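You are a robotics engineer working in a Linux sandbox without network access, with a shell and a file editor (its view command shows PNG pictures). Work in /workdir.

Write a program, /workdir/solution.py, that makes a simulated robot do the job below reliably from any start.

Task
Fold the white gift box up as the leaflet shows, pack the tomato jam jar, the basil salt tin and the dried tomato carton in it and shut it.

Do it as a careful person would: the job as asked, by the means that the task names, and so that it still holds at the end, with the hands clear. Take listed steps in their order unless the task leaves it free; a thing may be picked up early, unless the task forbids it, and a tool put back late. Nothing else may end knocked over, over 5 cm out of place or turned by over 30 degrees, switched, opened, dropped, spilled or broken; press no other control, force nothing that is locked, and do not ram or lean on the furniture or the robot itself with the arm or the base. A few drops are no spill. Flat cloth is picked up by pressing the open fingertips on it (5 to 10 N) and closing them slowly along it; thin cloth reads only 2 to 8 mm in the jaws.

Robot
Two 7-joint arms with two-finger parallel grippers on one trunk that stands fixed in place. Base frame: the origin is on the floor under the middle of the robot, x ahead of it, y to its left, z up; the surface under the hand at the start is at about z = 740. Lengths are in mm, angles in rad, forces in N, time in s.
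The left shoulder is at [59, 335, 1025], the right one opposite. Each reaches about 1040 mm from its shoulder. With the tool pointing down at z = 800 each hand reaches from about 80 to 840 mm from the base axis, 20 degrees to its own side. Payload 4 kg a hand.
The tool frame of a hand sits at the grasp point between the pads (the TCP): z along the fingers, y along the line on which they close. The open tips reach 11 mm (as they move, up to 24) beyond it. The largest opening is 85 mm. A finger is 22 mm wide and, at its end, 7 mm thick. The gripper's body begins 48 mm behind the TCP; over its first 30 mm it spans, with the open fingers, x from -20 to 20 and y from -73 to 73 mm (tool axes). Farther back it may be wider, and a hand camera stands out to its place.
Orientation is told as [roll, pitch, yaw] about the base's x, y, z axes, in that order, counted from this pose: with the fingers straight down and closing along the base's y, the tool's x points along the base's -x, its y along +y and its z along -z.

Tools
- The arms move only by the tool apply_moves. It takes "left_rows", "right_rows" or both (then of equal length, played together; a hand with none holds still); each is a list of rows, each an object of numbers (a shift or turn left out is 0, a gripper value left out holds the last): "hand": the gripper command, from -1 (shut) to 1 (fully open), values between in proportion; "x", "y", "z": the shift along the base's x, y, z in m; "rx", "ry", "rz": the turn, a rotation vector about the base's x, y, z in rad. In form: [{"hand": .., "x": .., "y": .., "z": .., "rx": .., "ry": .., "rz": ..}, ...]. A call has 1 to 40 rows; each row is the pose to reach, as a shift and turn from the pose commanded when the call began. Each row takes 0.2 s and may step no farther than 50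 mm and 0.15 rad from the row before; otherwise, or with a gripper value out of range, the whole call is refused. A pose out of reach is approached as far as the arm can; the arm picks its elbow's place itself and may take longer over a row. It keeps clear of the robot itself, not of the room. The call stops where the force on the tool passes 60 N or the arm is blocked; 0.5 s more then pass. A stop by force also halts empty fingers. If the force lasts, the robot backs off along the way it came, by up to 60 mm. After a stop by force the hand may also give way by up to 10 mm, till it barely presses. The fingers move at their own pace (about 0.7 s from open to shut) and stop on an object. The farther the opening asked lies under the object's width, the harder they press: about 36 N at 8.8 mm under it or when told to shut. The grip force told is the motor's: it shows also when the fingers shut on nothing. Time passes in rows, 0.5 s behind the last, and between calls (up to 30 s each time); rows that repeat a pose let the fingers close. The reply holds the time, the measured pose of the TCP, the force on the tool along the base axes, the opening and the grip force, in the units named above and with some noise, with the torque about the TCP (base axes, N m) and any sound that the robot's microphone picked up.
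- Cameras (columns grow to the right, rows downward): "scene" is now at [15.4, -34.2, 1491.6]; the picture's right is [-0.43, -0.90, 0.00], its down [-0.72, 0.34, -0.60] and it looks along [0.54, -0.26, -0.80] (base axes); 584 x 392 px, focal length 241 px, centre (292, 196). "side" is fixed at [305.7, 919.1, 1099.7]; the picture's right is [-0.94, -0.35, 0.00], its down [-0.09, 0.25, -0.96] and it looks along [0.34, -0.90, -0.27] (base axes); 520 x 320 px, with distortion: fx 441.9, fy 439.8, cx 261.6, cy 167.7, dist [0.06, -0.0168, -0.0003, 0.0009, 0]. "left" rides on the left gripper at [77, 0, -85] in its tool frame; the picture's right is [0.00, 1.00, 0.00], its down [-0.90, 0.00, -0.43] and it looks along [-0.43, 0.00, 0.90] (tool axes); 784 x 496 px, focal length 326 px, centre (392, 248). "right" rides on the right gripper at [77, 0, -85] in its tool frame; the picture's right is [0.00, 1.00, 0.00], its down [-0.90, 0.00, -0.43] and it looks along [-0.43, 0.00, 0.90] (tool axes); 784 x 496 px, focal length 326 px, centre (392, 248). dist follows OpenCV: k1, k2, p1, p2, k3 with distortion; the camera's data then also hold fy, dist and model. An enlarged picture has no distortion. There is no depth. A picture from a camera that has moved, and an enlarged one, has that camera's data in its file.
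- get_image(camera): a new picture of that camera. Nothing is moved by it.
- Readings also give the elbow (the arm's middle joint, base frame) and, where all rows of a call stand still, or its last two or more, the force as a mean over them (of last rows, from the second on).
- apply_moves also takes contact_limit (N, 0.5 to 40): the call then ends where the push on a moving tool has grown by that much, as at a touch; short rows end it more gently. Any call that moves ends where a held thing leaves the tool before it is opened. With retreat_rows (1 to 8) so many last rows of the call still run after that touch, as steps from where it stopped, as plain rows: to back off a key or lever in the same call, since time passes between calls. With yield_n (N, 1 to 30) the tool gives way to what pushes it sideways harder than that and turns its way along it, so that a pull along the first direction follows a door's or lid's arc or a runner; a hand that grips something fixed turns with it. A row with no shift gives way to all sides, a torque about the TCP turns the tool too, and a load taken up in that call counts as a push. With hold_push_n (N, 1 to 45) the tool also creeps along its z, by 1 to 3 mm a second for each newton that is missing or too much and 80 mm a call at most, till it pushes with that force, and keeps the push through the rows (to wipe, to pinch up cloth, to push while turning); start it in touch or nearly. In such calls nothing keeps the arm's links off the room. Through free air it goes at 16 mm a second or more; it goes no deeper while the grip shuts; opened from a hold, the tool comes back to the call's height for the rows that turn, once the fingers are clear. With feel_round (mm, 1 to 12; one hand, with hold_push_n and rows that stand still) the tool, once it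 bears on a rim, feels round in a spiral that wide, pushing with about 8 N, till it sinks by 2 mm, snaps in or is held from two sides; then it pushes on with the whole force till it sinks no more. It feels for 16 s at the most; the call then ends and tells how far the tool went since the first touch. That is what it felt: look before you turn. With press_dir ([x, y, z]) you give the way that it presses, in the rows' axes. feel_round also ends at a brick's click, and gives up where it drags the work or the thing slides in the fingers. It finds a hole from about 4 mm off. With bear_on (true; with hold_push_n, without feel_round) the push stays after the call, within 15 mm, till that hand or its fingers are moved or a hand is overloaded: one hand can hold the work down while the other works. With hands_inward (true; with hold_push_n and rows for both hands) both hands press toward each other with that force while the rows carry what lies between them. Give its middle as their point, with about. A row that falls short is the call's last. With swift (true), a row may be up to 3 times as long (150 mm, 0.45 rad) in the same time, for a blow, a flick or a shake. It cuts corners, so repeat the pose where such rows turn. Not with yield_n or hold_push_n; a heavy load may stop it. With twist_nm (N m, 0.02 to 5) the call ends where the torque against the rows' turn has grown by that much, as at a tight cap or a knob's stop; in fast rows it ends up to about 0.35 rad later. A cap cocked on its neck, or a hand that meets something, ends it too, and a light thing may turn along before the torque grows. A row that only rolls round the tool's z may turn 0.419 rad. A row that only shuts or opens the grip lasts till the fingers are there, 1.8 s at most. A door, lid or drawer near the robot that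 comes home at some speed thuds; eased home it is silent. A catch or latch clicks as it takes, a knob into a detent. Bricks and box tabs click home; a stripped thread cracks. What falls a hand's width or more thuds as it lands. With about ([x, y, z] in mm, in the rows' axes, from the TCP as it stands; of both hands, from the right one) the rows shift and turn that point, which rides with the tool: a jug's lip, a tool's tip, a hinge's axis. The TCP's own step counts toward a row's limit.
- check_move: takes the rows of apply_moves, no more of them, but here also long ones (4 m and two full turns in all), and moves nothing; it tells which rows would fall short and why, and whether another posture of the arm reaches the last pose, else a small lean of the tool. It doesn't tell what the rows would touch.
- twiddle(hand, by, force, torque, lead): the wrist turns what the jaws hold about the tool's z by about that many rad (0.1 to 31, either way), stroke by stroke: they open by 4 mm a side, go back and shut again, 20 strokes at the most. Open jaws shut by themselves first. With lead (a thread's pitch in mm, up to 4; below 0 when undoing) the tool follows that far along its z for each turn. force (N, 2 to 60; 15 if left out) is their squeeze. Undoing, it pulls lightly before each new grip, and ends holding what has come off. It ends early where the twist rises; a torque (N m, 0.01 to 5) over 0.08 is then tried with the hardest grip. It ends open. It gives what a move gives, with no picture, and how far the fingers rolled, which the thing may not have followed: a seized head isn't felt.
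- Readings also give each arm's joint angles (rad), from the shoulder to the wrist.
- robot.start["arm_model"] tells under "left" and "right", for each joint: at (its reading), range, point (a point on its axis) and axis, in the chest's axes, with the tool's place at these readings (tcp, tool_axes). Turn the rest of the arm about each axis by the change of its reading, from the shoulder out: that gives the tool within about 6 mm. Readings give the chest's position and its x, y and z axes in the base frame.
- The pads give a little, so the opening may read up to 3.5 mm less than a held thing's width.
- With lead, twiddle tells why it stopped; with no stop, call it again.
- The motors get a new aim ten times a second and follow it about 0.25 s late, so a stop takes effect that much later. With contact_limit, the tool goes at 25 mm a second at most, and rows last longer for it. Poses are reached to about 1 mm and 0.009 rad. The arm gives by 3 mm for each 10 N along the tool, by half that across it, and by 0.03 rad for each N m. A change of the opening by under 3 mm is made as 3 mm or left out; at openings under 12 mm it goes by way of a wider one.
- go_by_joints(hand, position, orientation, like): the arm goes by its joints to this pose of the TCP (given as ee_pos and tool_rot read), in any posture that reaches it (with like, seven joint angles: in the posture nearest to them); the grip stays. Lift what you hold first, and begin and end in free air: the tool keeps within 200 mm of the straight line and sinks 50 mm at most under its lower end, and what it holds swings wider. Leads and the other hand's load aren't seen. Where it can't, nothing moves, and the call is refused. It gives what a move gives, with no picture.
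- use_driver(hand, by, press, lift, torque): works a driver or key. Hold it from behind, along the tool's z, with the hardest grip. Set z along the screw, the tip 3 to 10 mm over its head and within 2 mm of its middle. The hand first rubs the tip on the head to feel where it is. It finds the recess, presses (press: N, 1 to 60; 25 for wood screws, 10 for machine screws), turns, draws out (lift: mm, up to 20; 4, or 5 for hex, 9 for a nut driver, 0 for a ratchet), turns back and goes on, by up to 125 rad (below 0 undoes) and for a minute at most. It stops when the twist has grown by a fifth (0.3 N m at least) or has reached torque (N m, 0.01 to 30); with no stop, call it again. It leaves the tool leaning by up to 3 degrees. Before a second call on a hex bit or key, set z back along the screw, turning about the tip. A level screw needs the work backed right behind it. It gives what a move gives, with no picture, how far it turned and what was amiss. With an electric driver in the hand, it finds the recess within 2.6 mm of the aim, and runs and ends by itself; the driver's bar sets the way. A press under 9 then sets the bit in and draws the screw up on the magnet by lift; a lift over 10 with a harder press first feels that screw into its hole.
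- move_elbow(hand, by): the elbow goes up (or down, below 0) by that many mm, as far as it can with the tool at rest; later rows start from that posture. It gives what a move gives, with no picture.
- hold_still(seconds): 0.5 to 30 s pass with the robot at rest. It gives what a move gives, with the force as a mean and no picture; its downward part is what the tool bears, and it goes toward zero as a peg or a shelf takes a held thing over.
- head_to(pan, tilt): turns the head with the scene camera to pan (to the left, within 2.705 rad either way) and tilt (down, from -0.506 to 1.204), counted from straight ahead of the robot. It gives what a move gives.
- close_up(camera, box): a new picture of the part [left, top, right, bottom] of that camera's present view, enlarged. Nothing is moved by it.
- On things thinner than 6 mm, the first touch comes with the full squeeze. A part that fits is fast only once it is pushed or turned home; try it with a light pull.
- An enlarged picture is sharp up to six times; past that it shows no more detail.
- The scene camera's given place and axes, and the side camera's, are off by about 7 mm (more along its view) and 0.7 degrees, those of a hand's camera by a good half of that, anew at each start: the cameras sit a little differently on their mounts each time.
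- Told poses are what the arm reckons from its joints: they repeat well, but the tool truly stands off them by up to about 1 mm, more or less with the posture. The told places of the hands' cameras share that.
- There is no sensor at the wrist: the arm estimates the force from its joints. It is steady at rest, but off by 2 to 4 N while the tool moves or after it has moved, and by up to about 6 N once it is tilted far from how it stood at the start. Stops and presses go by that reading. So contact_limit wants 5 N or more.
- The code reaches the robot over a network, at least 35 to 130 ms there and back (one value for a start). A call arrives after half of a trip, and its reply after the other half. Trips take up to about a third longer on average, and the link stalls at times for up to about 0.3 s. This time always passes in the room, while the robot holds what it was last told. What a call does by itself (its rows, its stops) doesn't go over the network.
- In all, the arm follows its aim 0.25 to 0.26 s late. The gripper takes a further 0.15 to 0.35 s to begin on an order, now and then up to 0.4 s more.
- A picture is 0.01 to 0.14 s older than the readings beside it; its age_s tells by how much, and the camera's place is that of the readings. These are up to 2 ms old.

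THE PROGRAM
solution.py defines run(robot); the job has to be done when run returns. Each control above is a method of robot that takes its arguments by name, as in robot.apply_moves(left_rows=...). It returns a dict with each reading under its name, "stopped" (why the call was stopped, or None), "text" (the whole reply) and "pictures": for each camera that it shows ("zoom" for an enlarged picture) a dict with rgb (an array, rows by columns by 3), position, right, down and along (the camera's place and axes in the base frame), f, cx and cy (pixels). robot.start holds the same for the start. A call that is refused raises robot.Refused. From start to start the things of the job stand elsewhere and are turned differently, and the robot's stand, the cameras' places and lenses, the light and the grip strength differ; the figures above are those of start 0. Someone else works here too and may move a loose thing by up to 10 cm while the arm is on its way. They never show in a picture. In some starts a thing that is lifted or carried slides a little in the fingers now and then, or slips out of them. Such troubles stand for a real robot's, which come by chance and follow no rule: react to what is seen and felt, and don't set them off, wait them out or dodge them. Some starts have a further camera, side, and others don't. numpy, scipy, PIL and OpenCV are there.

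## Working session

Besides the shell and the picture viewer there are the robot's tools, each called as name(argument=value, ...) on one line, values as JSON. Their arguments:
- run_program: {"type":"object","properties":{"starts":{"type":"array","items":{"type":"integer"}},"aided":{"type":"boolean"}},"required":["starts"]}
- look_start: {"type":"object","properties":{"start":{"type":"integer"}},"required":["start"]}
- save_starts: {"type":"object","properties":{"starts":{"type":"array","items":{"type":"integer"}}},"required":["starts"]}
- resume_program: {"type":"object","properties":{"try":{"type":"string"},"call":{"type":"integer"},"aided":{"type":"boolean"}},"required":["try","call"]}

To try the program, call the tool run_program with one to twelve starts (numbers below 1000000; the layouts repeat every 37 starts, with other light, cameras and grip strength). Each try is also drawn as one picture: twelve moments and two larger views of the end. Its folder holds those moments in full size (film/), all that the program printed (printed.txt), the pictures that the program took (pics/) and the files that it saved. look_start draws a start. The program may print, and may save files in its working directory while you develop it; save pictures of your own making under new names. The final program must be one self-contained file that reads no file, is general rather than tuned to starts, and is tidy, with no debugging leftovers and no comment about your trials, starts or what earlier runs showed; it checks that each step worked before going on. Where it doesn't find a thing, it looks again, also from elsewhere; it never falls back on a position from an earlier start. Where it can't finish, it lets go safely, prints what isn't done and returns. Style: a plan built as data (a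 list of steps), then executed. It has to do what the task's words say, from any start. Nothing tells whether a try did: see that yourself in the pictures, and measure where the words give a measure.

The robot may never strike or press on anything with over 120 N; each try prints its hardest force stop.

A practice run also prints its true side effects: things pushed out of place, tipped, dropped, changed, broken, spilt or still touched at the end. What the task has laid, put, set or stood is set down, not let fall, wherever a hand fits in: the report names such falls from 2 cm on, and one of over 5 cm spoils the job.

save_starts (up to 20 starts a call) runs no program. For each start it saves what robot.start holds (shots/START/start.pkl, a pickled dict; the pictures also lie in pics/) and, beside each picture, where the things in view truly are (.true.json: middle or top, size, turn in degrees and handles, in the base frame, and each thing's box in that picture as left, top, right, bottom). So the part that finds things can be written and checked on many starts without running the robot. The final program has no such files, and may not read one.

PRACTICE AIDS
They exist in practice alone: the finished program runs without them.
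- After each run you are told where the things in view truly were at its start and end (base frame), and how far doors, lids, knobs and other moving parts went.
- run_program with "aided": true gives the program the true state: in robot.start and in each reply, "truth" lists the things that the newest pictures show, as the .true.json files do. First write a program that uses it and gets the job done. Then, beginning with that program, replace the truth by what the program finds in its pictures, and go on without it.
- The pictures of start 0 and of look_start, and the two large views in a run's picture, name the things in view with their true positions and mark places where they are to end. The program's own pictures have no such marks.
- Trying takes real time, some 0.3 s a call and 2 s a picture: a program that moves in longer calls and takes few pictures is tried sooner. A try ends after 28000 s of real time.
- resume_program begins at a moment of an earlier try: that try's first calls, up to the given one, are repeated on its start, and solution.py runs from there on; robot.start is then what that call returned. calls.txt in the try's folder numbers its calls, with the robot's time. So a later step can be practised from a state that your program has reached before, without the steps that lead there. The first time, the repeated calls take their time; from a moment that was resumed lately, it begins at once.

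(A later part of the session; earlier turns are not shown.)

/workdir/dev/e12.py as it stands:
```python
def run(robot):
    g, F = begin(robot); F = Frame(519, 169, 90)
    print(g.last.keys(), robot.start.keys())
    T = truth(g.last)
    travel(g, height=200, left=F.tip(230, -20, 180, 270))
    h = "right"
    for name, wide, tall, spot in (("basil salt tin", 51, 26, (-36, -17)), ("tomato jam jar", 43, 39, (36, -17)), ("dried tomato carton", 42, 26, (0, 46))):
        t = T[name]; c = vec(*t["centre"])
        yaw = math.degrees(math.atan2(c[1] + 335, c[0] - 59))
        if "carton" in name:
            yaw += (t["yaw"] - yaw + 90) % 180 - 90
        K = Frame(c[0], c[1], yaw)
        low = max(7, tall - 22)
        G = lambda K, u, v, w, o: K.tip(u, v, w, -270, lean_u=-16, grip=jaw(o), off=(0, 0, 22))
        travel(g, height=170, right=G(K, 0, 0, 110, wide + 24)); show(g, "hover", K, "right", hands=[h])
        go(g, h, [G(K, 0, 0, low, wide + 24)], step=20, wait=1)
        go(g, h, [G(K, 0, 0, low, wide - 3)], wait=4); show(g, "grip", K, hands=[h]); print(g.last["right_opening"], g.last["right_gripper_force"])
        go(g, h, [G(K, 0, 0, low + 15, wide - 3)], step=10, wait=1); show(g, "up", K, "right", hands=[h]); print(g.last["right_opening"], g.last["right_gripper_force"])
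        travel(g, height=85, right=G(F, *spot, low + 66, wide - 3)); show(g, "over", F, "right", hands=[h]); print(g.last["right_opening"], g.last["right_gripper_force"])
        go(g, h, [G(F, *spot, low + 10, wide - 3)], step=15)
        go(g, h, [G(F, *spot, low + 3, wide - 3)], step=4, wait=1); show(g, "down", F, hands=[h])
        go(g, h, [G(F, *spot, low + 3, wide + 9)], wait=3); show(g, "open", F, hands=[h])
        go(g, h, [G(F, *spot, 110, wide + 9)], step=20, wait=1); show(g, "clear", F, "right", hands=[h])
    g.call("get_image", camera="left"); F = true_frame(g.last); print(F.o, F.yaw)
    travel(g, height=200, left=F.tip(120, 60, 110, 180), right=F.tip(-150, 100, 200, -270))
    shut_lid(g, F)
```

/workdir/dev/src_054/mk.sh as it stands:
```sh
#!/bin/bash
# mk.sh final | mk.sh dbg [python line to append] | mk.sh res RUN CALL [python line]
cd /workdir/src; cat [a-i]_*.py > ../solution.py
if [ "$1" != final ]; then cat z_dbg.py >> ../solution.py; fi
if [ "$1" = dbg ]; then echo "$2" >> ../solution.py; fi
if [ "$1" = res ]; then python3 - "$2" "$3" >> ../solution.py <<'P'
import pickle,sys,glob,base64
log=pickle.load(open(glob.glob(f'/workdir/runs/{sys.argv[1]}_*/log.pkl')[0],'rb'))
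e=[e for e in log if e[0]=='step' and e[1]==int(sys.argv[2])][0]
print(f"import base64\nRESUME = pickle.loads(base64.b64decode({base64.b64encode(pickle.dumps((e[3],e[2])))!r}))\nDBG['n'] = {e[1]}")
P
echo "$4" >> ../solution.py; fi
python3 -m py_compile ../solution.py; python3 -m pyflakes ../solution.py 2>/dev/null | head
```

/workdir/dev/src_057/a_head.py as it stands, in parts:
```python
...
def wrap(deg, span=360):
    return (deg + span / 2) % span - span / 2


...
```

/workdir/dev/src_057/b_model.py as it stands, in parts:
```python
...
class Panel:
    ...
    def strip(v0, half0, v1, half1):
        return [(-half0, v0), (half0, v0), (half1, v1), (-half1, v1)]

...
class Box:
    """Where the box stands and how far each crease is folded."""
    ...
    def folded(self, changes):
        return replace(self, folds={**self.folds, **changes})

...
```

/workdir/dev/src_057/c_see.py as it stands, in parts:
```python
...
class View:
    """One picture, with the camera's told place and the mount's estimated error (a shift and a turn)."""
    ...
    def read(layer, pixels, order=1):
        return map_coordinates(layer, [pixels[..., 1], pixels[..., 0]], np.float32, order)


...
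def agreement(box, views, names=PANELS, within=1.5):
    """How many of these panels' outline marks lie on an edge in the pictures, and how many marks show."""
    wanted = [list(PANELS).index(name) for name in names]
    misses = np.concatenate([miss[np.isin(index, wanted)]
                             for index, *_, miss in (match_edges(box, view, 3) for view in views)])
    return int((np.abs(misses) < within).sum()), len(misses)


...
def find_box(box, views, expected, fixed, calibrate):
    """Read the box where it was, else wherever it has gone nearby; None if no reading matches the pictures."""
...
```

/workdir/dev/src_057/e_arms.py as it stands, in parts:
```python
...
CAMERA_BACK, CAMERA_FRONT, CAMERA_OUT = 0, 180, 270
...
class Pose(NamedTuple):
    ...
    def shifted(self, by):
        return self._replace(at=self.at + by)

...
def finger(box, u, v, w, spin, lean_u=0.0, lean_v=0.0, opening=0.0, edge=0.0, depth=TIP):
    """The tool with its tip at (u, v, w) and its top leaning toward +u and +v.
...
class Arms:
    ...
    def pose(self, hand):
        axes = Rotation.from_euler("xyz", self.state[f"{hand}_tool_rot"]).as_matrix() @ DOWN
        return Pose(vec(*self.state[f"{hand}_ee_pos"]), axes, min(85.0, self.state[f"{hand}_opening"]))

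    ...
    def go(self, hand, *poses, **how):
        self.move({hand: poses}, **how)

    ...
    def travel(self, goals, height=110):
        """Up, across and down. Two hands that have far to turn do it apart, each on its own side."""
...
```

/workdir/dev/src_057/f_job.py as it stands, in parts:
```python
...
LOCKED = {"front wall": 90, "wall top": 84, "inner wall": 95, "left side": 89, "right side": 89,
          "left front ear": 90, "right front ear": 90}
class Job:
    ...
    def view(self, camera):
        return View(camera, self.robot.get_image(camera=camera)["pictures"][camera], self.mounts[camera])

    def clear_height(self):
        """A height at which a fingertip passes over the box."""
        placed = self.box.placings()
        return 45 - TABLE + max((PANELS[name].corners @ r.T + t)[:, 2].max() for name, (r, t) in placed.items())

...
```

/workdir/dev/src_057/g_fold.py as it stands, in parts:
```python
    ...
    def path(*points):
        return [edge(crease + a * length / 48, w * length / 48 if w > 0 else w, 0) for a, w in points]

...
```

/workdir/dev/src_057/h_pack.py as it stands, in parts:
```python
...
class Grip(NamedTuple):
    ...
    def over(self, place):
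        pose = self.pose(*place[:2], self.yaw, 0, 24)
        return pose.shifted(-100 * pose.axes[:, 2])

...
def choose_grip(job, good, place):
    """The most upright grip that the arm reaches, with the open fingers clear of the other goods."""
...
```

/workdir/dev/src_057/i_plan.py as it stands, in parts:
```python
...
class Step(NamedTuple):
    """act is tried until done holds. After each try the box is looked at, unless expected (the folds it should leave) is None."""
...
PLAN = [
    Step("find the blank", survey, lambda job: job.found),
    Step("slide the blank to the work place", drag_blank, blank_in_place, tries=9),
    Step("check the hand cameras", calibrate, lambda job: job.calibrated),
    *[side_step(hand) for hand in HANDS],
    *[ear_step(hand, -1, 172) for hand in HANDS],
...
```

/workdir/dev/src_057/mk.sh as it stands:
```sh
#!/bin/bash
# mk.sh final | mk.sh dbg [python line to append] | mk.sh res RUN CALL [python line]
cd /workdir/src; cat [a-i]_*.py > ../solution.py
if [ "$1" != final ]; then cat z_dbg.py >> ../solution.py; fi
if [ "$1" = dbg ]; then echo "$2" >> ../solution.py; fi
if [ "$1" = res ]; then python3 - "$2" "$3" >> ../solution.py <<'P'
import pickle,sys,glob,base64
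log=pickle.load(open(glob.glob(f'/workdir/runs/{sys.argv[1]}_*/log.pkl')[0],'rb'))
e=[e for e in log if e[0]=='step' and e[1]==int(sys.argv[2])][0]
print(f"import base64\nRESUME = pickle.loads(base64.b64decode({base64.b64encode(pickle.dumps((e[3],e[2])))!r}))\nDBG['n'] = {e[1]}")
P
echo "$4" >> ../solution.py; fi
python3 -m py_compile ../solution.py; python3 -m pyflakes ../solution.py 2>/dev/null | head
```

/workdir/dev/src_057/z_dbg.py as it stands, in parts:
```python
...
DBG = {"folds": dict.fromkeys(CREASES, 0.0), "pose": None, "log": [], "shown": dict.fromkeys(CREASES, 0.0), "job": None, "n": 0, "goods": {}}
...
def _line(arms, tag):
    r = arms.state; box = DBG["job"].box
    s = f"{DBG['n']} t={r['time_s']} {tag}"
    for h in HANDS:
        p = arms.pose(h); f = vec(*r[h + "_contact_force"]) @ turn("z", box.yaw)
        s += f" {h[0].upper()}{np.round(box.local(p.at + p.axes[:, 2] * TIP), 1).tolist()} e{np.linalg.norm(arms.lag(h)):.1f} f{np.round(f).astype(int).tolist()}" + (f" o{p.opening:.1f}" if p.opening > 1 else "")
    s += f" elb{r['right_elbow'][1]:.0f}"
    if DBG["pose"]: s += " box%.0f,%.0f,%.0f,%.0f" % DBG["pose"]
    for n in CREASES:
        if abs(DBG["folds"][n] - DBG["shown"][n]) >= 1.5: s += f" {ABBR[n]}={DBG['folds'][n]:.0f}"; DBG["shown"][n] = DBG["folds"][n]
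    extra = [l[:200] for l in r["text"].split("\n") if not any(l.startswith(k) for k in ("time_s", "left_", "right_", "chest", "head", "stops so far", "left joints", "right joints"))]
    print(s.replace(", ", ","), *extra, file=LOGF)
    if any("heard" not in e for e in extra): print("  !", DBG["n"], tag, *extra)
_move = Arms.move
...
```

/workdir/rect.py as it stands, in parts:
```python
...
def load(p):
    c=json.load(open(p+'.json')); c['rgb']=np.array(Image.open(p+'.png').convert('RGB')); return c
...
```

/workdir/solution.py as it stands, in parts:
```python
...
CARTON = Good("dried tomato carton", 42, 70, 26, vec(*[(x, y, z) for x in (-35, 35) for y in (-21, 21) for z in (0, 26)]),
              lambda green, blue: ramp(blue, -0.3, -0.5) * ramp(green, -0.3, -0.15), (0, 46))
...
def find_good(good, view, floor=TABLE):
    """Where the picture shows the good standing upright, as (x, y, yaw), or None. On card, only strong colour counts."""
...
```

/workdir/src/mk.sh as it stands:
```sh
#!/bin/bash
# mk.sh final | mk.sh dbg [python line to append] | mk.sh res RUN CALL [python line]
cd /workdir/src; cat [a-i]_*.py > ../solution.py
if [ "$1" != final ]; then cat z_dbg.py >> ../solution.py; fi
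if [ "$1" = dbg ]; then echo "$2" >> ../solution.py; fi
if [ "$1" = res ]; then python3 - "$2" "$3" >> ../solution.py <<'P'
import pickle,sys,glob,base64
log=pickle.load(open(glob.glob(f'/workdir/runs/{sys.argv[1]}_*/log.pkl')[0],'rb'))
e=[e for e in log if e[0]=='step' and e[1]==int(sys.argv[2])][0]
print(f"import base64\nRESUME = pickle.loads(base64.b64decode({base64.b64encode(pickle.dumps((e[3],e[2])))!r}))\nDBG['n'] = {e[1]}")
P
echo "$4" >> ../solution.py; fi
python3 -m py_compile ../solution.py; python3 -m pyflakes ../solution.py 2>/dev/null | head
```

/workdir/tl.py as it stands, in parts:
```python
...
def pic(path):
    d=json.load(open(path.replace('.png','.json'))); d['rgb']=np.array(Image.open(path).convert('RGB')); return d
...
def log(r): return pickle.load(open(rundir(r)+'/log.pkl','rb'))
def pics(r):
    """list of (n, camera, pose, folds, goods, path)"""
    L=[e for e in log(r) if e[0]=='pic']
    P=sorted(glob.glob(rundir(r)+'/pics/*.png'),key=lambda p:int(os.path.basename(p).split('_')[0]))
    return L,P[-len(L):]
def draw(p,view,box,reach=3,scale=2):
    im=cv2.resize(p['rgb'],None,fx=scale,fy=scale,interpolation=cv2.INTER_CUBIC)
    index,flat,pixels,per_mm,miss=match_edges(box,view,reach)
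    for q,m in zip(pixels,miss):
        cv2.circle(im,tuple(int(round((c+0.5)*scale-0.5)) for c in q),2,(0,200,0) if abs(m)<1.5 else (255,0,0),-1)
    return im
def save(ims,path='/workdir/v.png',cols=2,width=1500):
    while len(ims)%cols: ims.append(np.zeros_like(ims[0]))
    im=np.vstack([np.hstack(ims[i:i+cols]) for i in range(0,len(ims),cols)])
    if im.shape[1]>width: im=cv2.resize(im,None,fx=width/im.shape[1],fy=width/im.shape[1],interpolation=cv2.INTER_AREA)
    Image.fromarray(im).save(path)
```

```bash
cd /workdir; cat runs/057_start7/steps.txt; grep -A42 "== fold up the right side" runs/057_start7/moves.txt | cut -c1-220 | head -30;  grep -A42 "== crease the left wing" runs/057_start7/moves.txt | cut -c1-220
```

```text
14 t=33 find the blank x1  look 620,86,-2.7  err -0.2,-1.9,-0.7 ag336/341
35 t=75  to the work place x3  look 488,171,87.9  err -0.3,-2.5,-0.1 ag463/502
44 t=94 k the hand cameras x1
57 t=121 d up the left side x1  look 491,177,87.6 LS=83 LFE=-36 LBE=-36 err -0.4,-0.2,-0.4 ag494/554
83 t=172  up the right side x2  look 493,181,88.0 RS=83 RFE=-35 RBE=-36 err -0.7,-0.3,-0.0 ag520/607
90 t=194 the left front ear x1  look 493,181,87.9 LFE=85 err -0.7,-0.7,-0.1 ag512/590
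97 t=212 he right front ear x1  look 494,181,88.0 RFE=88 err -0.3,-0.7,-0.0 ag499/575
109 t=250 ase the inner wall x1  look 490,184,87.4 IW=36 err -0.8,-0.3,-0.6 ag506/577
133 t=308  the front wall in x1  look 495,189,85.2 FW=90 err -1.3,-0.3,-0.8 ag431/468
140 t=325  the left back ear x1  look 496,190,85.1 LBE=91 err -1.4,-0.4,-0.9 ag429/466
147 t=342 the right back ear x1  look 496,189,85.2 RBE=94 err -1.4,-0.5,-0.8 ag436/456
150 t=348 d the table's edge x1
158 t=363 lid onto the table x1  look 569,170,89.5  err -1.2,-0.7,-0.5 ag406/444
197 t=441 ease the left wing x3  look 575,158,96.4 LW=93 err -1.1,-0.4,-0.6 ag431/485
210 t=466 ase the right wing x1  look 575,157,96.4 RW=94 err -1.2,-0.6,-0.6 ag455/512
226 t=506 crease the flap x1  look 576,157,96.3 FL=56 err -1.5,-0.6,-0.7 ag442/511
237 t=522 ring the tray near x1  look 546,170,89.4  err -0.6,-1.0,-0.6 ag457/494
252 t=573 d up the back wall x1  look 547,171,88.8 BW=37 LID=-2 err -1.7,-0.4,-0.2 FL:61!54 ag345/371
277 t=619 the basil salt tin x1  look 547,171,88.9  err -1.6,-0.3,-0.1 FL:61!54 ag340/373
302 t=660 the tomato jam jar x1  look 547,170,88.8  err -1.7,-0.6,-0.2 FL:60!54 ag342/376
327 t=701 ried tomato carton x1  look 547,170,88.8  err -1.6,-0.5,-0.2 FL:61!54 ag335/374
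363 t=817 shut the lid x2  look 551,170,89.5 BW=88 LID=86 FL=88 err -0.2,-0.2,0.5 LID:86!92 RW:115!93 ag241/272
== fold up the right side
58 t=123.6 fold_up:794 L[0.7,0.0,11.5] e0.9 f[1,-3,1] R[-155.2,-0.0,12.9] e0.6 f[2,-1,-1] elb-66 box491,177,88,0
59 t=125.0 press:571 L[0.4,-0.0,7.2] e10.2 f[4,3,26] R[-155.3,0.3,13.2] e0.8 f[2,-1,-1] elb-66 box491,177,88,0
60 t=126.2 press:577 L[0.4,-0.2,7.0] e17.3 f[10,7,39] R[-155.4,0.5,13.3] e0.9 f[2,-1,-1] elb-66 box491,177,88,0
61 t=127.6 lift_edge:762 L[0.3,-0.2,7.0] e17.3 f[9,6,39] R[-155.3,0.7,0.7] e3.8 f[-1,1,7] elb-63 box491,177,88,0
62 t=129.6 lift_edge:763 L[0.4,-0.3,7.0] e17.3 f[10,6,39] R[-145.0,-1.3,0.8] e16.2 f[-21,4,13] elb-52 box491,177,88,0
63 t=130.8 lift_edge:770 L[0.5,-0.4,7.0] e17.3 f[10,6,39] R[-144.9,-1.3,0.9] e16.9 f[-21,2,9] elb-51 box491,177,88,0
64 t=131.8 lift_edge:770 L[0.6,-0.5,7.0] e17.3 f[10,6,39] R[-144.8,-1.4,0.9] e17.0 f[-21,2,9] elb-51 box491,177,88,0
65 t=135.4 lift_edge:772 L[2.5,-2.2,7.0] e17.9 f[12,6,37] R[-113.9,0.7,27.5] e0.8 f[-1,-1,-1] elb-51 box493,180,88,0
66 t=138.2 back_off:605 L[2.3,-2.2,8.0] e18.8 f[0,-2,2] o12.1 R[-113.8,0.2,27.8] e0.4 f[2,0,-1] o12.1 elb-51 box493,180,88,0
67 t=140.6 back_off:606 L[23.7,-1.6,53.0] e0.8 f[2,-1,1] o12.1 R[-110.3,0.5,77.4] e0.9 f[1,0,0] o12.1 elb-62 box492,181,88,0
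68 t=142.8 views_of_box:644 L[79.7,58.2,150.2] e0.4 f[1,-2,1] R[-79.5,51.7,150.6] e0.8 f[1,-1,1] elb-146 box492,181,88,0
  look 492,180,87.8 RS=3 RFE=-1 RBE=1 err -0.5,-0.9,-0.2 ag483/561
71 t=148.8 fold_up:794 L[0.3,-0.0,11.7] e0.3 f[2,-2,1] R[-154.0,-0.6,13.0] e0.8 f[0,-1,0] elb-63 box492,181,88,0
72 t=150.2 press:571 L[0.1,-0.1,7.2] e10.3 f[3,2,22] R[-153.8,-0.5,13.6] e1.0 f[0,0,1] elb-63 box492,181,88,0
73 t=151.6 press:577 L[0.0,-0.2,7.0] e21.4 f[8,8,46] R[-153.8,-0.1,13.8] e1.1 f[0,0,1] elb-63 box492,181,88,0
74 t=152.9 lift_edge:762 L[-0.1,-0.2,7.0] e21.4 f[8,8,46] R[-154.4,0.0,0.5] e3.5 f[-2,0,6] elb-60 box492,181,88,0
75 t=154.9 lift_edge:763 L[-0.0,-0.4,7.0] e21.4 f[9,8,46] R[-144.9,-1.3,0.9] e16.3 f[-22,4,13] elb-50 box492,181,88,0
76 t=156.2 lift_edge:770 L[0.1,-0.5,7.0] e21.4 f[9,8,46] R[-144.7,-1.3,1.0] e16.8 f[-23,3,7] elb-49 box492,181,88,0
77 t=157.2 lift_edge:770 L[0.3,-0.6,7.0] e21.5 f[9,8,46] R[-144.6,-1.4,0.9] e17.0 f[-23,2,7] elb-49 box492,181,88,0
78 t=160.8 lift_edge:772 L[1.4,-1.8,7.0] e21.7 f[10,7,45] R[-130.7,-2.7,34.2] e18.1 f[-24,3,17] elb-52 box493,182,88,0 RS=44
79 t=165.2 bend_over:783 L[1.4,-2.2,7.0] e21.7 f[10,6,44] R[-65.5,0.0,13.2] e12.1 f[-13,5,18] elb-40 box494,182,89,0 RS=160 RFE=-72 RBE=-72
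80 t=168.9 bend_over:784 L[1.1,-2.3,7.0] e21.7 f[10,6,45] R[-119.1,-0.1,37.9] e0.9 f[0,0,0] elb-72 box494,182,89,0 RS=82 RFE=-35 RBE=-35
81 t=171.5 views_of_box:644 L[80.3,58.1,150.5] e0.6 f[1,0,2] R[-79.2,51.0,150.3] e1.1 f[0,1,-1] elb-142 box494,181,88,0
  look 493,181,88.0 RS=83 RFE=-35 RBE=-36 err -0.7,-0.3,-0.0 ag520/607
== fold in the left front ear
84 t=180.0 fold_ear:817 L[140.8,-116.2,20.0] e0.3 f[1,-2,-1] R[0.3,19.1,12.6] e1.1 f[2,1,0] elb-80 box494,181,88,0
85 t=181.4 press:571 L[140.8,-116.0,20.1] e0.5 f[1,-2,0] R[0.8,18.8,5.8] e8.9 f[-3,2,13] elb-78 box494,182,89,0
86 t=188.0 fold_ear:819 L[66.6,-42.8,20.6] e1.3 f[-2,-2,0] R[1.1,18.5,5.8] e8.9 f[-2,2,12] elb-78 box494,182,89,0 LFE=164
87 t=191.0 fold_ear:820 L[60.7,-111.0,20.3] e0.9 f[1,0,0] R[1.2,18.5,5.8] e8.9 f[-2,2,12] elb-78 box494,182,88,0 LFE=86
== crease the left wing
159 t=366.7 fold_up:794 L[141.6,214.8,13.7] e0.8 f[-1,-1,2] R[8.5,214.2,11.4] e1.1 f[1,0,1] elb-69 box570,171,90,0
160 t=368.1 press:571 L[141.3,214.7,14.2] e1.3 f[-1,-1,1] R[9.2,214.1,5.8] e8.9 f[-2,1,15] elb-68 box570,171,90,0
161 t=369.9 press:577 L[141.0,215.0,14.4] e1.5 f[-1,-1,2] R[11.7,212.9,5.5] e24.8 f[-14,5,42] elb-66 box572,173,90,0
162 t=371.2 lift_edge:762 L[140.5,215.2,0.8] e3.9 f[0,2,8] R[11.7,212.9,5.5] e24.8 f[-14,5,41] elb-66 box572,173,90,0
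163 t=373.1 lift_edge:763 L[133.4,214.9,1.0] e16.0 f[37,-2,13] R[11.4,212.8,5.5] e24.8 f[-15,5,42] elb-66 box572,173,90,0
164 t=374.2 lift_edge:770 L[133.1,215.1,1.2] e14.8 f[35,-2,3] R[10.9,212.5,5.5] e24.8 f[-15,6,43] elb-66 box572,173,90,0
165 t=375.2 lift_edge:770 L[133.1,215.1,1.2] e15.2 f[35,-2,3] R[10.9,212.5,5.5] e24.8 f[-15,6,43] elb-66 box572,173,90,0
166 t=378.9 lift_edge:772 L[108.8,215.1,24.1] e2.9 f[7,-1,3] R[10.5,212.4,5.5] e24.8 f[-14,5,42] elb-66 box572,173,90,0 LW=71
167 t=381.7 back_off:605 L[108.9,214.7,23.2] e2.6 f[0,1,-1] o12.1 R[10.7,212.4,6.6] e25.9 f[1,-1,2] o12.1 elb-67 box573,165,93,0 LW=33
168 t=384.3 back_off:606 L[104.6,214.8,73.7] e0.7 f[0,0,0] o12.1 R[-6.0,211.9,53.4] e0.8 f[0,0,0] o12.1 elb-90 box572,163,93,0
169 t=387.4 views_of_box:644 L[80.2,55.2,149.6] e0.8 f[1,0,0] R[-80.5,54.5,149.7] e0.7 f[0,0,0] elb-124 box572,163,93,0
  look 571,163,93.1 LW=32 err -1.1,0.0,0.1 ag410/456
172 t=392.9 fold_up:794 L[141.4,215.2,12.4] e0.6 f[0,0,0] R[8.2,215.3,11.2] e0.9 f[0,0,0] elb-83 box572,163,93,0
173 t=394.3 press:571 L[141.2,215.2,12.8] e0.3 f[0,0,0] R[7.9,215.2,6.0] e9.1 f[-4,3,16] elb-82 box572,164,93,0
174 t=395.9 press:577 L[141.0,215.5,13.3] e0.7 f[0,0,0] R[9.9,214.1,5.5] e23.3 f[-15,9,42] elb-81 box573,166,93,0
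175 t=397.9 lift_edge:762 L[140.5,215.2,21.6] e0.9 f[-1,0,1] R[10.0,214.0,5.5] e23.3 f[-15,9,42] elb-81 box573,166,93,0
176 t=400.1 lift_edge:763 L[128.6,214.9,19.3] e15.1 f[32,-2,18] R[10.0,214.0,5.4] e23.3 f[-15,9,42] elb-81 box573,166,93,0 LW=30
177 t=401.1 lift_edge:770 L[128.9,214.9,18.9] e13.6 f[30,-2,17] R[10.0,213.9,5.4] e23.3 f[-15,9,42] elb-81 box573,166,93,0
178 t=402.1 lift_edge:770 L[128.9,214.9,18.8] e13.5 f[30,-2,17] R[10.0,213.9,5.4] e23.3 f[-15,9,42] elb-81 box573,166,93,0
179 t=403.9 lift_edge:772 L[109.6,214.8,22.0] e1.1 f[5,0,3] R[10.0,213.9,5.5] e23.3 f[-15,9,42] elb-81 box573,166,93,0 LW=70
180 t=407.0 back_off:605 L[109.7,214.3,22.1] e1.5 f[1,0,1] o12.1 R[9.9,214.6,6.7] e24.5 f[1,0,1] o12.1 elb-81 box575,159,97,0 LW=34
181 t=409.6 back_off:606 L[105.2,213.6,71.4] e0.9 f[0,0,1] o12.1 R[-7.6,215.1,53.4] e0.6 f[1,-1,0] o12.1 elb-106 box576,157,97,0
182 t=413.4 views_of_box:644 L[79.1,51.4,150.0] e1.0 f[0,-1,0] R[-79.6,59.1,150.3] e0.5 f[1,1,-1] elb-130 box576,157,97,0
  look 575,157,96.4 LW=32 err -1.5,-0.4,-0.6 ag392/454
185 t=418.9 fold_up:794 L[140.8,216.4,13.9] e1.8 f[0,-1,1] R[8.0,214.6,12.0] e0.5 f[1,0,0] elb-98 box576,157,97,0
186 t=420.3 press:571 L[140.6,216.4,14.2] e2.1 f[0,-1,1] R[8.9,214.1,5.8] e8.8 f[-3,2,15] elb-97 box576,157,97,0
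187 t=421.9 press:577 L[140.4,216.7,14.4] e2.5 f[0,-1,1] R[9.7,213.4,5.6] e23.9 f[-15,10,43] elb-96 box576,158,97,0
188 t=423.8 lift_edge:762 L[141.1,215.4,22.3] e0.7 f[-1,1,2] R[9.7,213.4,5.6] e23.9 f[-16,10,43] elb-96 box576,158,97,0
189 t=426.0 lift_edge:763 L[128.2,215.4,18.2] e14.3 f[31,-1,15] R[9.8,213.3,5.6] e23.9 f[-16,10,43] elb-96 box576,158,97,0 LW=27
190 t=427.0 lift_edge:770 L[128.0,215.3,18.4] e13.0 f[30,-1,13] R[9.8,213.3,5.6] e23.9 f[-16,10,43] elb-96 box576,158,97,0
191 t=428.0 lift_edge:770 L[128.0,215.3,18.4] e13.4 f[30,-1,13] R[9.8,213.3,5.6] e23.9 f[-16,10,43] elb-96 box576,158,97,0
192 t=429.8 lift_edge:772 L[118.8,215.2,30.2] e13.7 f[28,0,26] R[9.8,213.3,5.6] e23.9 f[-16,10,43] elb-96 box576,158,97,0 LW=50
193 t=433.8 bend_over:783 L[68.2,214.1,5.3] e11.9 f[15,1,28] R[9.9,213.2,5.9] e24.0 f[-16,9,42] elb-107 box576,158,97,0 LW=172
194 t=436.8 bend_over:784 L[113.3,215.4,32.0] e1.0 f[-1,0,1] R[10.2,212.8,5.7] e24.0 f[-12,9,43] elb-96 box576,158,97,0 LW=92
195 t=441.0 views_of_box:644 L[78.6,46.3,149.9] e0.9 f[1,-1,1] R[-79.1,63.7,150.0] e0.4 f[-1,0,1] elb-136 box576,158,97,0
  look 575,158,96.4 LW=93 err -1.1,-0.4,-0.6 ag431/485
== crease the right wing
198 t=444.5 fold_up:794 L[-8.4,215.7,12.5] e1.0 f[1,-2,0] R[-141.8,214.6,12.7] e0.7 f[-1,0,-1] elb-71 box576,158,97,0
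199 t=445.9 press:571 L[-9.2,215.6,6.1] e9.2 f[2,0,29] R[-141.8,214.7,13.2] e0.6 f[-1,0,0] elb-71 box576,158,97,0
200 t=447.1 press:577 L[-9.3,215.6,5.9] e13.1 f[8,1,45] R[-141.9,215.0,13.2] e0.6 f[-1,0,-1] elb-71 box576,158,97,0
201 t=448.5 lift_edge:762 L[-9.3,215.6,5.9] e13.1 f[8,1,45] R[-141.7,214.9,0.7] e3.8 f[-3,1,9] elb-66 box576,158,97,0
202 t=450.3 lift_edge:763 L[-9.3,215.6,5.8] e13.1 f[9,1,44] R[-134.3,213.6,0.9] e17.0 f[-26,1,14] elb-54 box576,158,97,0
```

```bash
cd /workdir; for s in 7 1 21 16 25 3 10 13; do echo "--- $s"; python3 - $s <<'E'
import re,sys
L=open(f'/workdir/runs/057_start{sys.argv[1]}/moves.txt').read().split('\n')
step='';out=[];prev=''
elb=[]
for l in L:
    if l.startswith('=='): step=l[3:]
    m=re.search(r'elb(-?\d+)',l)
    if m: elb.append(int(m[1]))
    if 'lift_edge:772' in l:
        h='L' if 'left' in step else 'R'
        f=lambda l,h: re.search(h+r'\[[^\]]*\] e([\d.]+) f(\[[^\]]*\])',l).groups()
        o='R' if h=='L' else 'L'
        out.append(f"{step[-10:]}: pre {f(prev,h)} hold {f(prev,o)[1]} end {f(l,h)} {l.split('box')[1].split(' ',1)[1:]}")
    if 'pick:1091' in l or 'carry:1107' in l: out.append(step[-6:]+' '+l.split()[2]+' '+' '.join(re.findall(r' o[\d.]+| elb-?\d+',l)))
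    if step=='shut the lid' and 'look' in l: out.append(l)
    prev=l
print('\n'.join(out)); print('min elbow',min(elb))
E
done; head -5 runs/057_start13/calls.txt; ls runs/057_start13
```

```text
--- 7
 left side: pre ('16.9', '[25,-1,4]') hold [-13,9,42] end ('9.0', '[6,-3,8]') ['LS=64']
right side: pre ('17.0', '[-21,2,9]') hold [10,6,39] end ('0.8', '[-1,-1,-1]') []
right side: pre ('17.0', '[-23,2,7]') hold [9,8,46] end ('18.1', '[-24,3,17]') ['RS=44']
 left wing: pre ('15.2', '[35,-2,3]') hold [-15,6,43] end ('2.9', '[7,-1,3]') ['LW=71']
 left wing: pre ('13.5', '[30,-2,17]') hold [-15,9,42] end ('1.1', '[5,0,3]') ['LW=70']
 left wing: pre ('13.4', '[30,-1,13]') hold [-16,10,43] end ('13.7', '[28,0,26]') ['LW=50']
right wing: pre ('15.3', '[-22,-1,7]') hold [9,1,45] end ('19.0', '[-27,1,11]') ['RW=35']
e the flap: pre ('14.7', '[1,18,6]') hold [4,-1,40] end ('16.5', '[-2,21,8]') ['FL=34']
lt tin pick:1091  o50.3  elb-295
lt tin carry:1107  o50.3  elb-153
am jar pick:1091  o42.0  elb-260
am jar carry:1107  o42.0  elb-103
carton pick:1091  o40.0  elb-276
carton carry:1107  o40.0  elb-135
  look 550,170,89.5 BW=90 LID=85 FL=89 err -0.7,-0.2,-0.5 LID:85!91 RW:101!93 ag239/266
  look 551,170,89.5 BW=88 LID=86 FL=88 err -0.2,-0.2,0.5 LID:86!92 RW:115!93 ag241/272
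min elbow -332
--- 1
 left side: pre ('16.9', '[24,-3,0]') hold [-14,8,40] end ('10.3', '[7,-1,4]') ['LS=62']
right side: pre ('16.9', '[-23,3,10]') hold [8,8,42] end ('0.7', '[1,-1,2]') []
right side: pre ('17.0', '[-22,2,9]') hold [9,9,43] end ('19.0', '[-26,4,15]') ['RS=40']
 left wing: pre ('15.2', '[37,-3,5]') hold [-17,6,45] end ('2.1', '[5,0,3]') ['LW=72']
 left wing: pre ('13.5', '[31,-3,16]') hold [-17,8,46] end ('13.5', '[28,0,28]') ['LW=51']
right wing: pre ('15.3', '[-24,0,10]') hold [9,1,44] end ('19.6', '[-30,0,12]') ['RW=32']
e the flap: pre ('14.5', '[-1,17,6]') hold [3,-1,41] end ('16.3', '[-4,22,10]') ['FL=35']
lt tin pick:1091  o50.0  elb-237
lt tin carry:1107  o50.0  elb-157
am jar pick:1091  o42.4  elb-313
am jar carry:1107  o42.4  elb-103
carton pick:1091  o40.0  elb-299
carton carry:1107  o40.0  elb-133
  look 551,170,89.6 BW=88 LID=87 FL=88 err 0.3,0.6,-0.4 LID:87!93 LW:110!93 RW:108!93 ag264/304
min elbow -318
--- 21
 left side: pre ('16.9', '[24,-4,0]') hold [-14,11,40] end ('17.5', '[21,3,17]') ['LS=48']
right side: pre ('17.1', '[-22,5,8]') hold [7,9,44] end ('18.8', '[-24,6,14]') ['RS=42']
 left wing: pre ('15.1', '[23,-5,1]') hold [-13,11,40] end ('16.1', '[23,0,15]') ['LW=45']
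right wing: pre ('15.3', '[-22,4,8]') hold [7,9,49] end ('18.5', '[-25,5,12]') ['RW=38']
e the flap: pre ('14.7', '[-2,19,5]') hold [3,2,38] end ('16.3', '[-3,22,8]') ['FL=33']
lt tin pick:1091  o50.0  elb-259
lt tin carry:1107  o50.0  elb-148
am jar pick:1091  o42.3  elb-218
am jar carry:1107  o42.3  elb-147
carton pick:1091  o40.2  elb-178
carton carry:1107  o40.2  elb-149
  look 552,167,90.3 BW=87 LID=87 FL=88 err 0.6,0.4,0.3 LID:87!92 LW:109!93 ag247/292
min elbow -306
--- 16
 left side: pre ('17.0', '[26,1,1]') hold [-14,11,40] end ('17.9', '[25,4,16]') ['LS=47']
right side: pre ('17.0', '[-22,4,8]') hold [7,11,42] end ('18.5', '[-27,6,15]') ['RS=41']
 left wing: pre ('15.3', '[26,-3,1]') hold [-13,10,38] end ('16.5', '[24,1,16]') ['LW=46']
right wing: pre ('15.3', '[-22,4,8]') hold [8,9,38] end ('18.3', '[-25,3,8]') ['RW=33']
e the flap: pre ('15.0', '[-2,18,6]') hold [5,4,38] end ('16.7', '[-3,19,4]') ['FL=30']
lt tin pick:1091  o50.4  elb-291
lt tin carry:1107  o50.4  elb-148
am jar pick:1091  o42.8  elb-244
am jar carry:1107  o42.8  elb-157
carton pick:1091  o40.5  elb-261
carton carry:1107  o40.5  elb-147
  look 551,170,89.3 BW=89 LID=86 FL=88 err -0.2,0.5,-0.7 LID:86!93 LW:101!93 RW:110!93 ag236/281
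  look 551,170,89.2 BW=89 LID=88 FL=88 err -0.4,0.4,-0.8 LID:88!93 LW:108!92 RW:119!93 ag253/271
min elbow -301
--- 25
 left side: pre ('16.9', '[25,-2,2]') hold [-11,10,38] end ('4.4', '[5,1,3]') ['LS=68']
right side: pre ('16.9', '[-22,3,8]') hold [9,9,43] end ('18.0', '[-24,4,14]') ['RS=46']
 left wing: pre ('15.2', '[29,-2,3]') hold [-14,7,40] end ('16.3', '[29,2,20]') ['LW=45']
right wing: pre ('15.3', '[-24,2,8]') hold [9,8,42] end ('18.1', '[-29,4,12]') ['RW=37']
e the flap: pre ('14.7', '[0,17,5]') hold [4,3,36] end ('16.8', '[-2,21,7]') ['FL=34']
lt tin pick:1091  o50.5  elb-198
lt tin carry:1107  o50.5  elb-405
lt tin pick:1091  o50.0  elb-295
lt tin carry:1107  o50.0  elb-149
am jar pick:1091  o42.9  elb-234
am jar carry:1107  o42.9  elb-99
carton pick:1091  o69.9  elb-257
carton pick:1091  o65.9  elb-251
carton pick:1091  o65.9  elb-256
carton pick:1091  o66.4  elb-266
min elbow -424
--- 3
 left side: pre ('16.9', '[26,-5,2]') hold [-13,9,42] end ('11.8', '[9,-2,6]') ['LS=60']
right side: pre ('17.0', '[-20,2,7]') hold [7,8,46] end ('18.7', '[-24,5,17]') ['RS=43']
 left wing: pre ('15.2', '[30,-4,4]') hold [-12,8,43] end ('16.4', '[31,-1,20]') ['LW=45']
right wing: pre ('15.3', '[-21,1,7]') hold [7,5,41] end ('17.8', '[-25,3,12]') ['RW=37']
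e the flap: pre ('15.2', '[0,17,9]') hold [3,0,42] end ('16.2', '[0,17,9]') ['FL=34']
lt tin pick:1091  o50.5  elb-265
lt tin carry:1107  o50.5  elb-145
am jar pick:1091  o42.0  elb-319
am jar carry:1107  o42.0  elb-88
carton pick:1091  o40.5  elb-161
carton carry:1107  o40.5  elb-119
  look 551,170,89.5 BW=89 LID=85 FL=88 err -0.4,0.2,-0.5 LID:85!92 LW:111!93 RW:110!92 ag244/290
  look 551,170,89.5 BW=88 LID=86 FL=88 err 0.2,0.2,-0.5 LID:86!93 LW:110!93 RW:113!92 ag263/289
min elbow -320
--- 10
 left side: pre ('17.0', '[24,-3,3]') hold [-14,9,39] end ('18.6', '[24,2,18]') ['LS=45']
right side: pre ('17.1', '[-21,3,8]') hold [8,10,44] end ('19.4', '[-27,4,14]') ['RS=41']
 left wing: pre ('15.2', '[33,-5,2]') hold [-19,8,48] end ('15.8', '[30,-2,24]') ['LW=49']
right wing: pre ('15.3', '[-24,0,10]') hold [7,4,42] end ('19.3', '[-31,2,12]') ['RW=33']
e the flap: pre ('15.1', '[1,16,4]') hold [3,2,44] end ('17.2', '[-1,20,7]') ['FL=34']
lt tin pick:1091  o50.3  elb-243
lt tin carry:1107  o50.3  elb-145
am jar pick:1091  o42.5  elb-284
am jar carry:1107  o42.1  elb-98
carton pick:1091  o40.6  elb-196
carton carry:1107  o40.6  elb-134
  look 551,169,90.0 BW=89 LID=85 FL=88 err -1.0,0.4,0.0 LID:85!92 LW:109!92 RW:98!93 ag263/285
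  look 551,169,90.1 BW=88 LID=86 FL=89 err -1.9,0.3,0.1 LID:86!93 LW:114!92 RW:114!92 ag255/268
  look 551,169,90.1 BW=89 LID=90 FL=94 err -2.4,0.3,0.1 FL:94!86 LW:118!92 RW:119!92 ag249/268
min elbow -313
--- 13
 left side: pre ('16.9', '[27,-2,3]') hold [-16,7,40] end ('18.1', '[25,2,20]') ['LS=47']
right side: pre ('16.9', '[-23,2,8]') hold [9,8,44] end ('18.3', '[-25,3,16]') ['RS=43']
 left wing: pre ('15.3', '[32,-4,5]') hold [-17,7,44] end ('16.6', '[30,1,21]') ['LW=45']
right wing: pre ('15.3', '[-22,-1,8]') hold [11,7,44] end ('19.1', '[-28,1,9]') ['RW=33']
e the flap: pre ('14.8', '[-2,15,6]') hold [4,4,40] end ('17.0', '[-4,16,8]') ['FL=34']
lt tin pick:1091  o50.0  elb-314
lt tin carry:1107  o50.0  elb-151
am jar pick:1091  o42.4  elb-269
am jar carry:1107  o42.4  elb-101
carton pick:1091  o38.8  elb-291
carton pick:1091  o38.4  elb-293
carton pick:1091  o37.6  elb-297
carton pick:1091  o38.4  elb-301
min elbow -318
1 0.1 s get_image
2 0.3 s get_image
3 0.5 s get_image
4 9.5 s go_by_joints
5 17.2 s go_by_joints
calls.txt
film
film.png
log.pkl
moves.txt
pics
printed.txt
solution.py
steps.txt
```

```bash
cd /workdir; cat > t3.py <<'E'
from tl import *
r=(57,10)
L,P=pics(r)
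looks=[e for e in log(r) if e[0]=='look']
e=looks[-3]
idx=[i for i,l in enumerate(L) if l[1] in (e[1]-1,e[1])]
views=[View(L[i][2],pic(P[i]),e[4][L[i][2]]) for i in idx]
before=Box(*e[2])
b=find_box(before,views,e[3],LOCKED,False)
print(b, agreement(b,views))
t=b.folded(L[idx[0]][4]); print(t.folds, agreement(t,views))
ims=[draw(pic(P[i]),v,bb)[100:700,300:1300] for bb in (b,t) for i,v in zip(idx,views)]
save(ims)
E
python3 t3.py; cat runs/057_start13/steps.txt | tail -4 | cut -c1-60; cat runs/057_start25/steps.txt | tail -4 | cut -c1-60; python3 - <<'E'
import json,glob
S=set()
for f in glob.glob('/workdir/shots/*/pics/*.true.json'):
    d=json.load(open(f))
    for t in (d if isinstance(d,list) else d.get('things',[])):
        if 'gift box' not in t['name']: S.add((t['name'],tuple(t.get('size',()))))
print(S)
E
```

```text
Box(x=np.float64(550.9608946761911), y=np.float64(169.36234133753587), yaw=np.float64(90.03105881805858), folds={'front wall': 90, 'wall top': 84, 'inner wall': 95, 'back wall': np.float64(89.16409695010555), 'lid': np.float64(85.47636747301695), 'flap': np.float64(88.3340866653236), 'left side': 89, 'left front ear': 90, 'left back ear': np.float64(91.17773746011565), 'left wing': np.float64(108.98250881329142), 'right side': 89, 'right front ear': 90, 'right back ear': np.float64(91.14184281089169), 'right wing': np.float64(98.11856313276809)}) (263, 285)
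{'front wall': 89.5, 'wall top': 81.9, 'inner wall': 97.2, 'back wall': 88.2, 'lid': 92.5, 'flap': 87.4, 'left side': 89.2, 'left front ear': 89.6, 'left back ear': 90.2, 'left wing': 92.4, 'right side': 89.2, 'right front ear': 89.6, 'right back ear': 90.2, 'right wing': 92.6} (299, 330)
215 t=500 d up the back wall x1  look 548,169,90.5 BW=37 LID
241 t=546 the basil salt tin x1  look 547,169,90.6  err -0.5
266 t=588 the tomato jam jar x1  look 547,169,90.5  err -0.5
365 t=733 ried tomato carton x4  look 548,169,90.5  err -0.4
209 t=496 d up the back wall x1  look 548,169,90.6 BW=38 LID
282 t=613 the basil salt tin x2  look 548,169,90.6  err -1.6
310 t=659 the tomato jam jar x1  look 548,169,90.6  err -1.9
399 t=792 ried tomato carton x4  look 548,169,90.6  err -1.8
{('dried tomato carton', (70.0, 42.0, 26.0)), ('tomato jam jar', (43.0, 43.0, 39.0)), ('basil salt tin', (51.0, 51.0, 26.0))}
```

View /workdir/v.png

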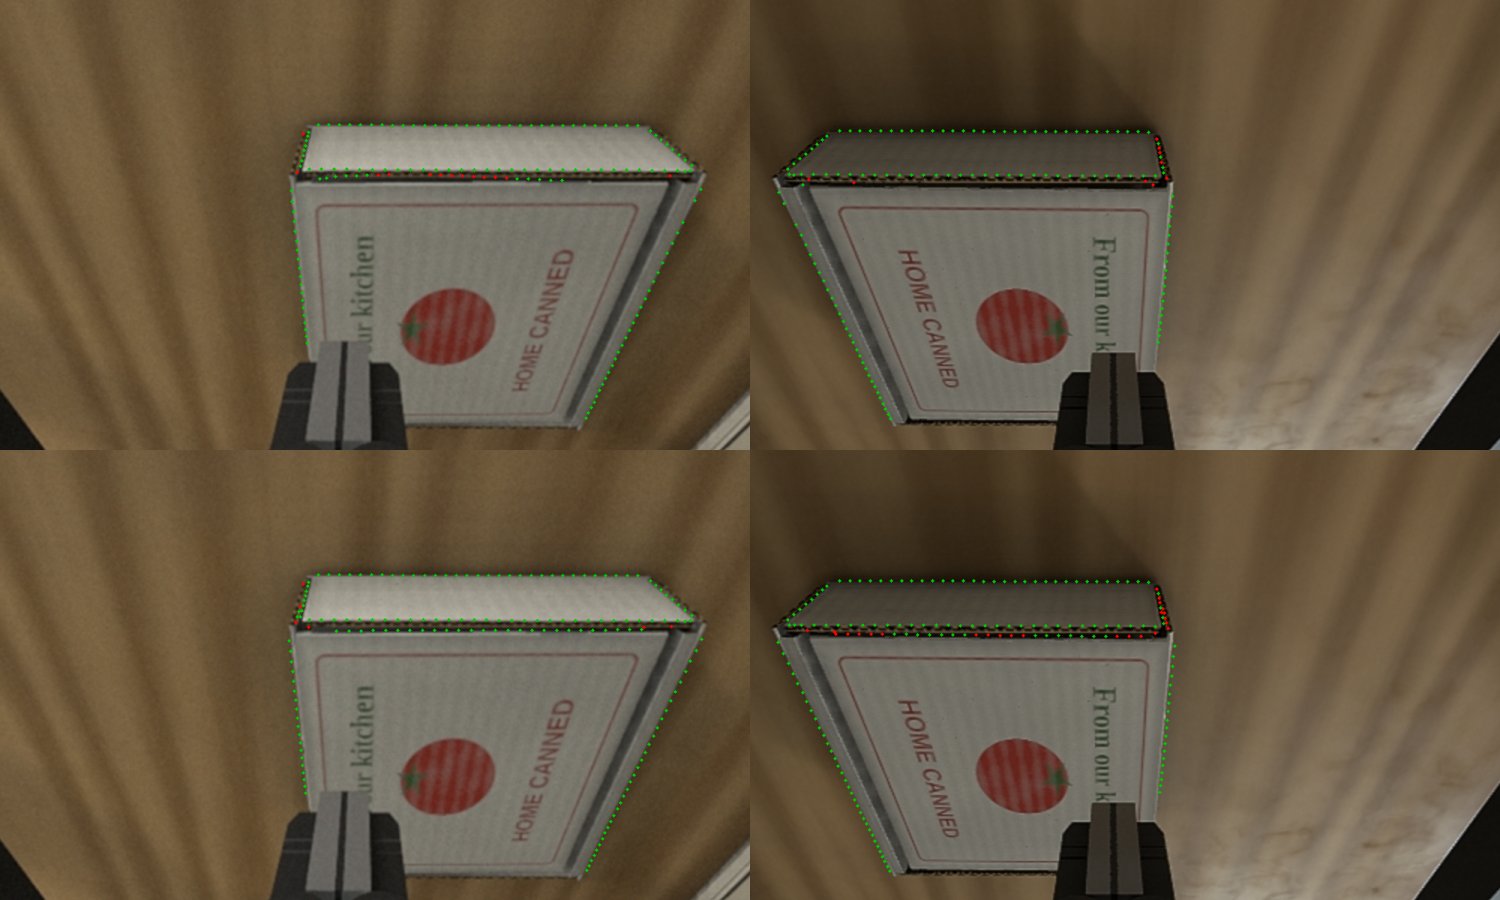

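```bash
cd /workdir; cat > t4.py <<'E'
from tl import *
import re
for d in sorted(glob.glob('/workdir/runs/%s*'%sys.argv[1])):
    try: L=[e for e in pickle.load(open(d+'/log.pkl','rb')) if e[0]=='pic']
    except Exception as e: continue
    last={}; out=[]
    for e in L:
        for k,v in e[5].items():
            if k in last and np.linalg.norm(np.array(v[:2])-last[k][:2])>12 and v[1]<60: out.append((e[1],k[-6:],np.round(last[k][:3]).tolist(),np.round(v[:3]).tolist()))
            last[k]=v
    prev=None;step=''
    for l in open(d+'/moves.txt'):
        if l.startswith('=='): step=l[3:].strip()
        m=re.search(r' box(-?\d+),(-?\d+),(-?\d+)',l)
        if m:
            p=np.array([int(x) for x in m.groups()])
            if prev is not None and np.linalg.norm((p-prev)[:2])>12 and 'drag_blank' not in l and 'shift_tray' not in l: out.append((l.split()[0],l.split()[2],prev.tolist(),p.tolist()))
            prev=p
    print(os.path.basename(d),out)
E
python3 t4.py 05
```

```text
050_start4 [('86', 'roll_front:788', [486, 173, 87], [472, 174, 87]), ('89', 'roll_front:791', [473, 175, 87], [456, 177, 86]), ('90', 'roll_front:792', [456, 177, 86], [430, 180, 85]), ('115', 'roll_front:793', [426, 182, 85], [391, 186, 84]), ('139', 'roll_front:793', [386, 188, 85], [361, 186, 86])]
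051_start4 [('94', 'roll_front2:1258', [488, 174, 87], [441, 178, 88]), ('103', 'roll_front2:1263', [447, 181, 87], [428, 184, 85])]
052_start4 [('176', 'back_off:538', [521, 167, 91], [532, 172, 93]), ('177', 'views_of_box:572', [532, 172, 93], [432, 241, 90]), ('180', 'views_of_box:572', [432, 241, 90], [394, 248, 90]), ('183', 'views_of_box:572', [394, 248, 90], [482, 249, 90])]
053_start4 []
054_start4 []
055_start0 []
055_start16 []
055_start25 []
055_start7 []
056_start0 []
056_start1 []
056_start16 []
056_start21 []
056_start25 []
056_start7 []
057_start1 []
057_start10 []
057_start13 []
057_start16 []
057_start21 []
057_start25 [(253, 'lt tin', [942.0, -69.0, 753.0], [682.0, -239.0, 753.0])]
057_start3 []
057_start7 []
```

```bash
cd /workdir/src; python3 - <<'E'
s=open('mk.sh').read()
s=s.replace("glob.glob(f'/workdir/runs/{sys.argv[1]}_*/log.pkl')[0]","(glob.glob(f'/workdir/runs/{sys.argv[1]}/log.pkl')+glob.glob(f'/workdir/runs/{sys.argv[1]}_*/log.pkl'))[0]")
open('mk.sh','w').write(s)
s=open('z_dbg.py').read()
s=s.replace('''(f" o{p.opening:.1f}" if p.opening > 1 else "")''','''(f" o{p.opening:.1f}/{r[h + '_gripper_force']:.0f}" if p.opening > 1 else "")''')
s=s.replace('''    if any("heard" not in e for e in extra): print("  !", DBG["n"], tag, *extra)''','''    extra = [e for e in extra if "hardest" not in e]
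    if any("heard" not in e for e in extra): print("  !", DBG["n"], tag, *extra)''')
open('z_dbg.py','w').write(s)
E
cat > x_exp.py <<'E'
def exp(job):
    arms = job.arms; good = CARTON
    job.travel(left=finger(job.box, 250, 20, 170, CAMERA_OUT, 15))
    place = job.places[good]
    for _ in range(2):
        grip = choose_grip(job, good, place)
        arms.travel({"right": grip.over(place)}, job.clear_height())
        place = find_good(good, job.view("right"))
    grip = grip._replace(yaw=grip.yaw + wrap(place[2] - grip.yaw, 90))
    down = grip.pose(*place[:2], grip.yaw, 0, 24)
    arms.go("right", down.shifted(-48 * down.axes[:, 2]), step=25, wait=0)
    arms.go("right", down, step=5, contact_limit=10)
    print(grip.width, grip.lean, place, DBG["goods"][good.name])
    for under in (-1, 0, 0.5, 1, 1.5, 2, 2.5, 3, 3.5, 4):
        try:
            arms.go("right", grip.pose(*place[:2], grip.yaw, 0, -under), wait=4)
        except Stuck as e: print(e)
        print(under, arms.state["right_opening"], arms.state["right_gripper_force"], end=" | ")
        try:
            arms.go("right", grip.pose(*place[:2], grip.yaw, 25, -under), step=10, wait=2)
            print(arms.state["right_opening"], arms.state["right_gripper_force"], DBG["goods"][good.name][2:])
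            arms.go("right", grip.pose(*place[:2], grip.yaw, 0, -under), step=5, wait=2)
        except Stuck as e: print(e)
        arms.go("right", grip.pose(*place[:2], grip.yaw, 0, 10), wait=3)
    job.done_exp = True
PLAN[[s.name for s in PLAN].index("pack the dried tomato carton"):] = [Step("exp", exp, lambda job: hasattr(job, "done_exp"), None, 1)]
E
./mk.sh res 057_start13 266 "$(cat x_exp.py)"
```

```text
(no output)
```

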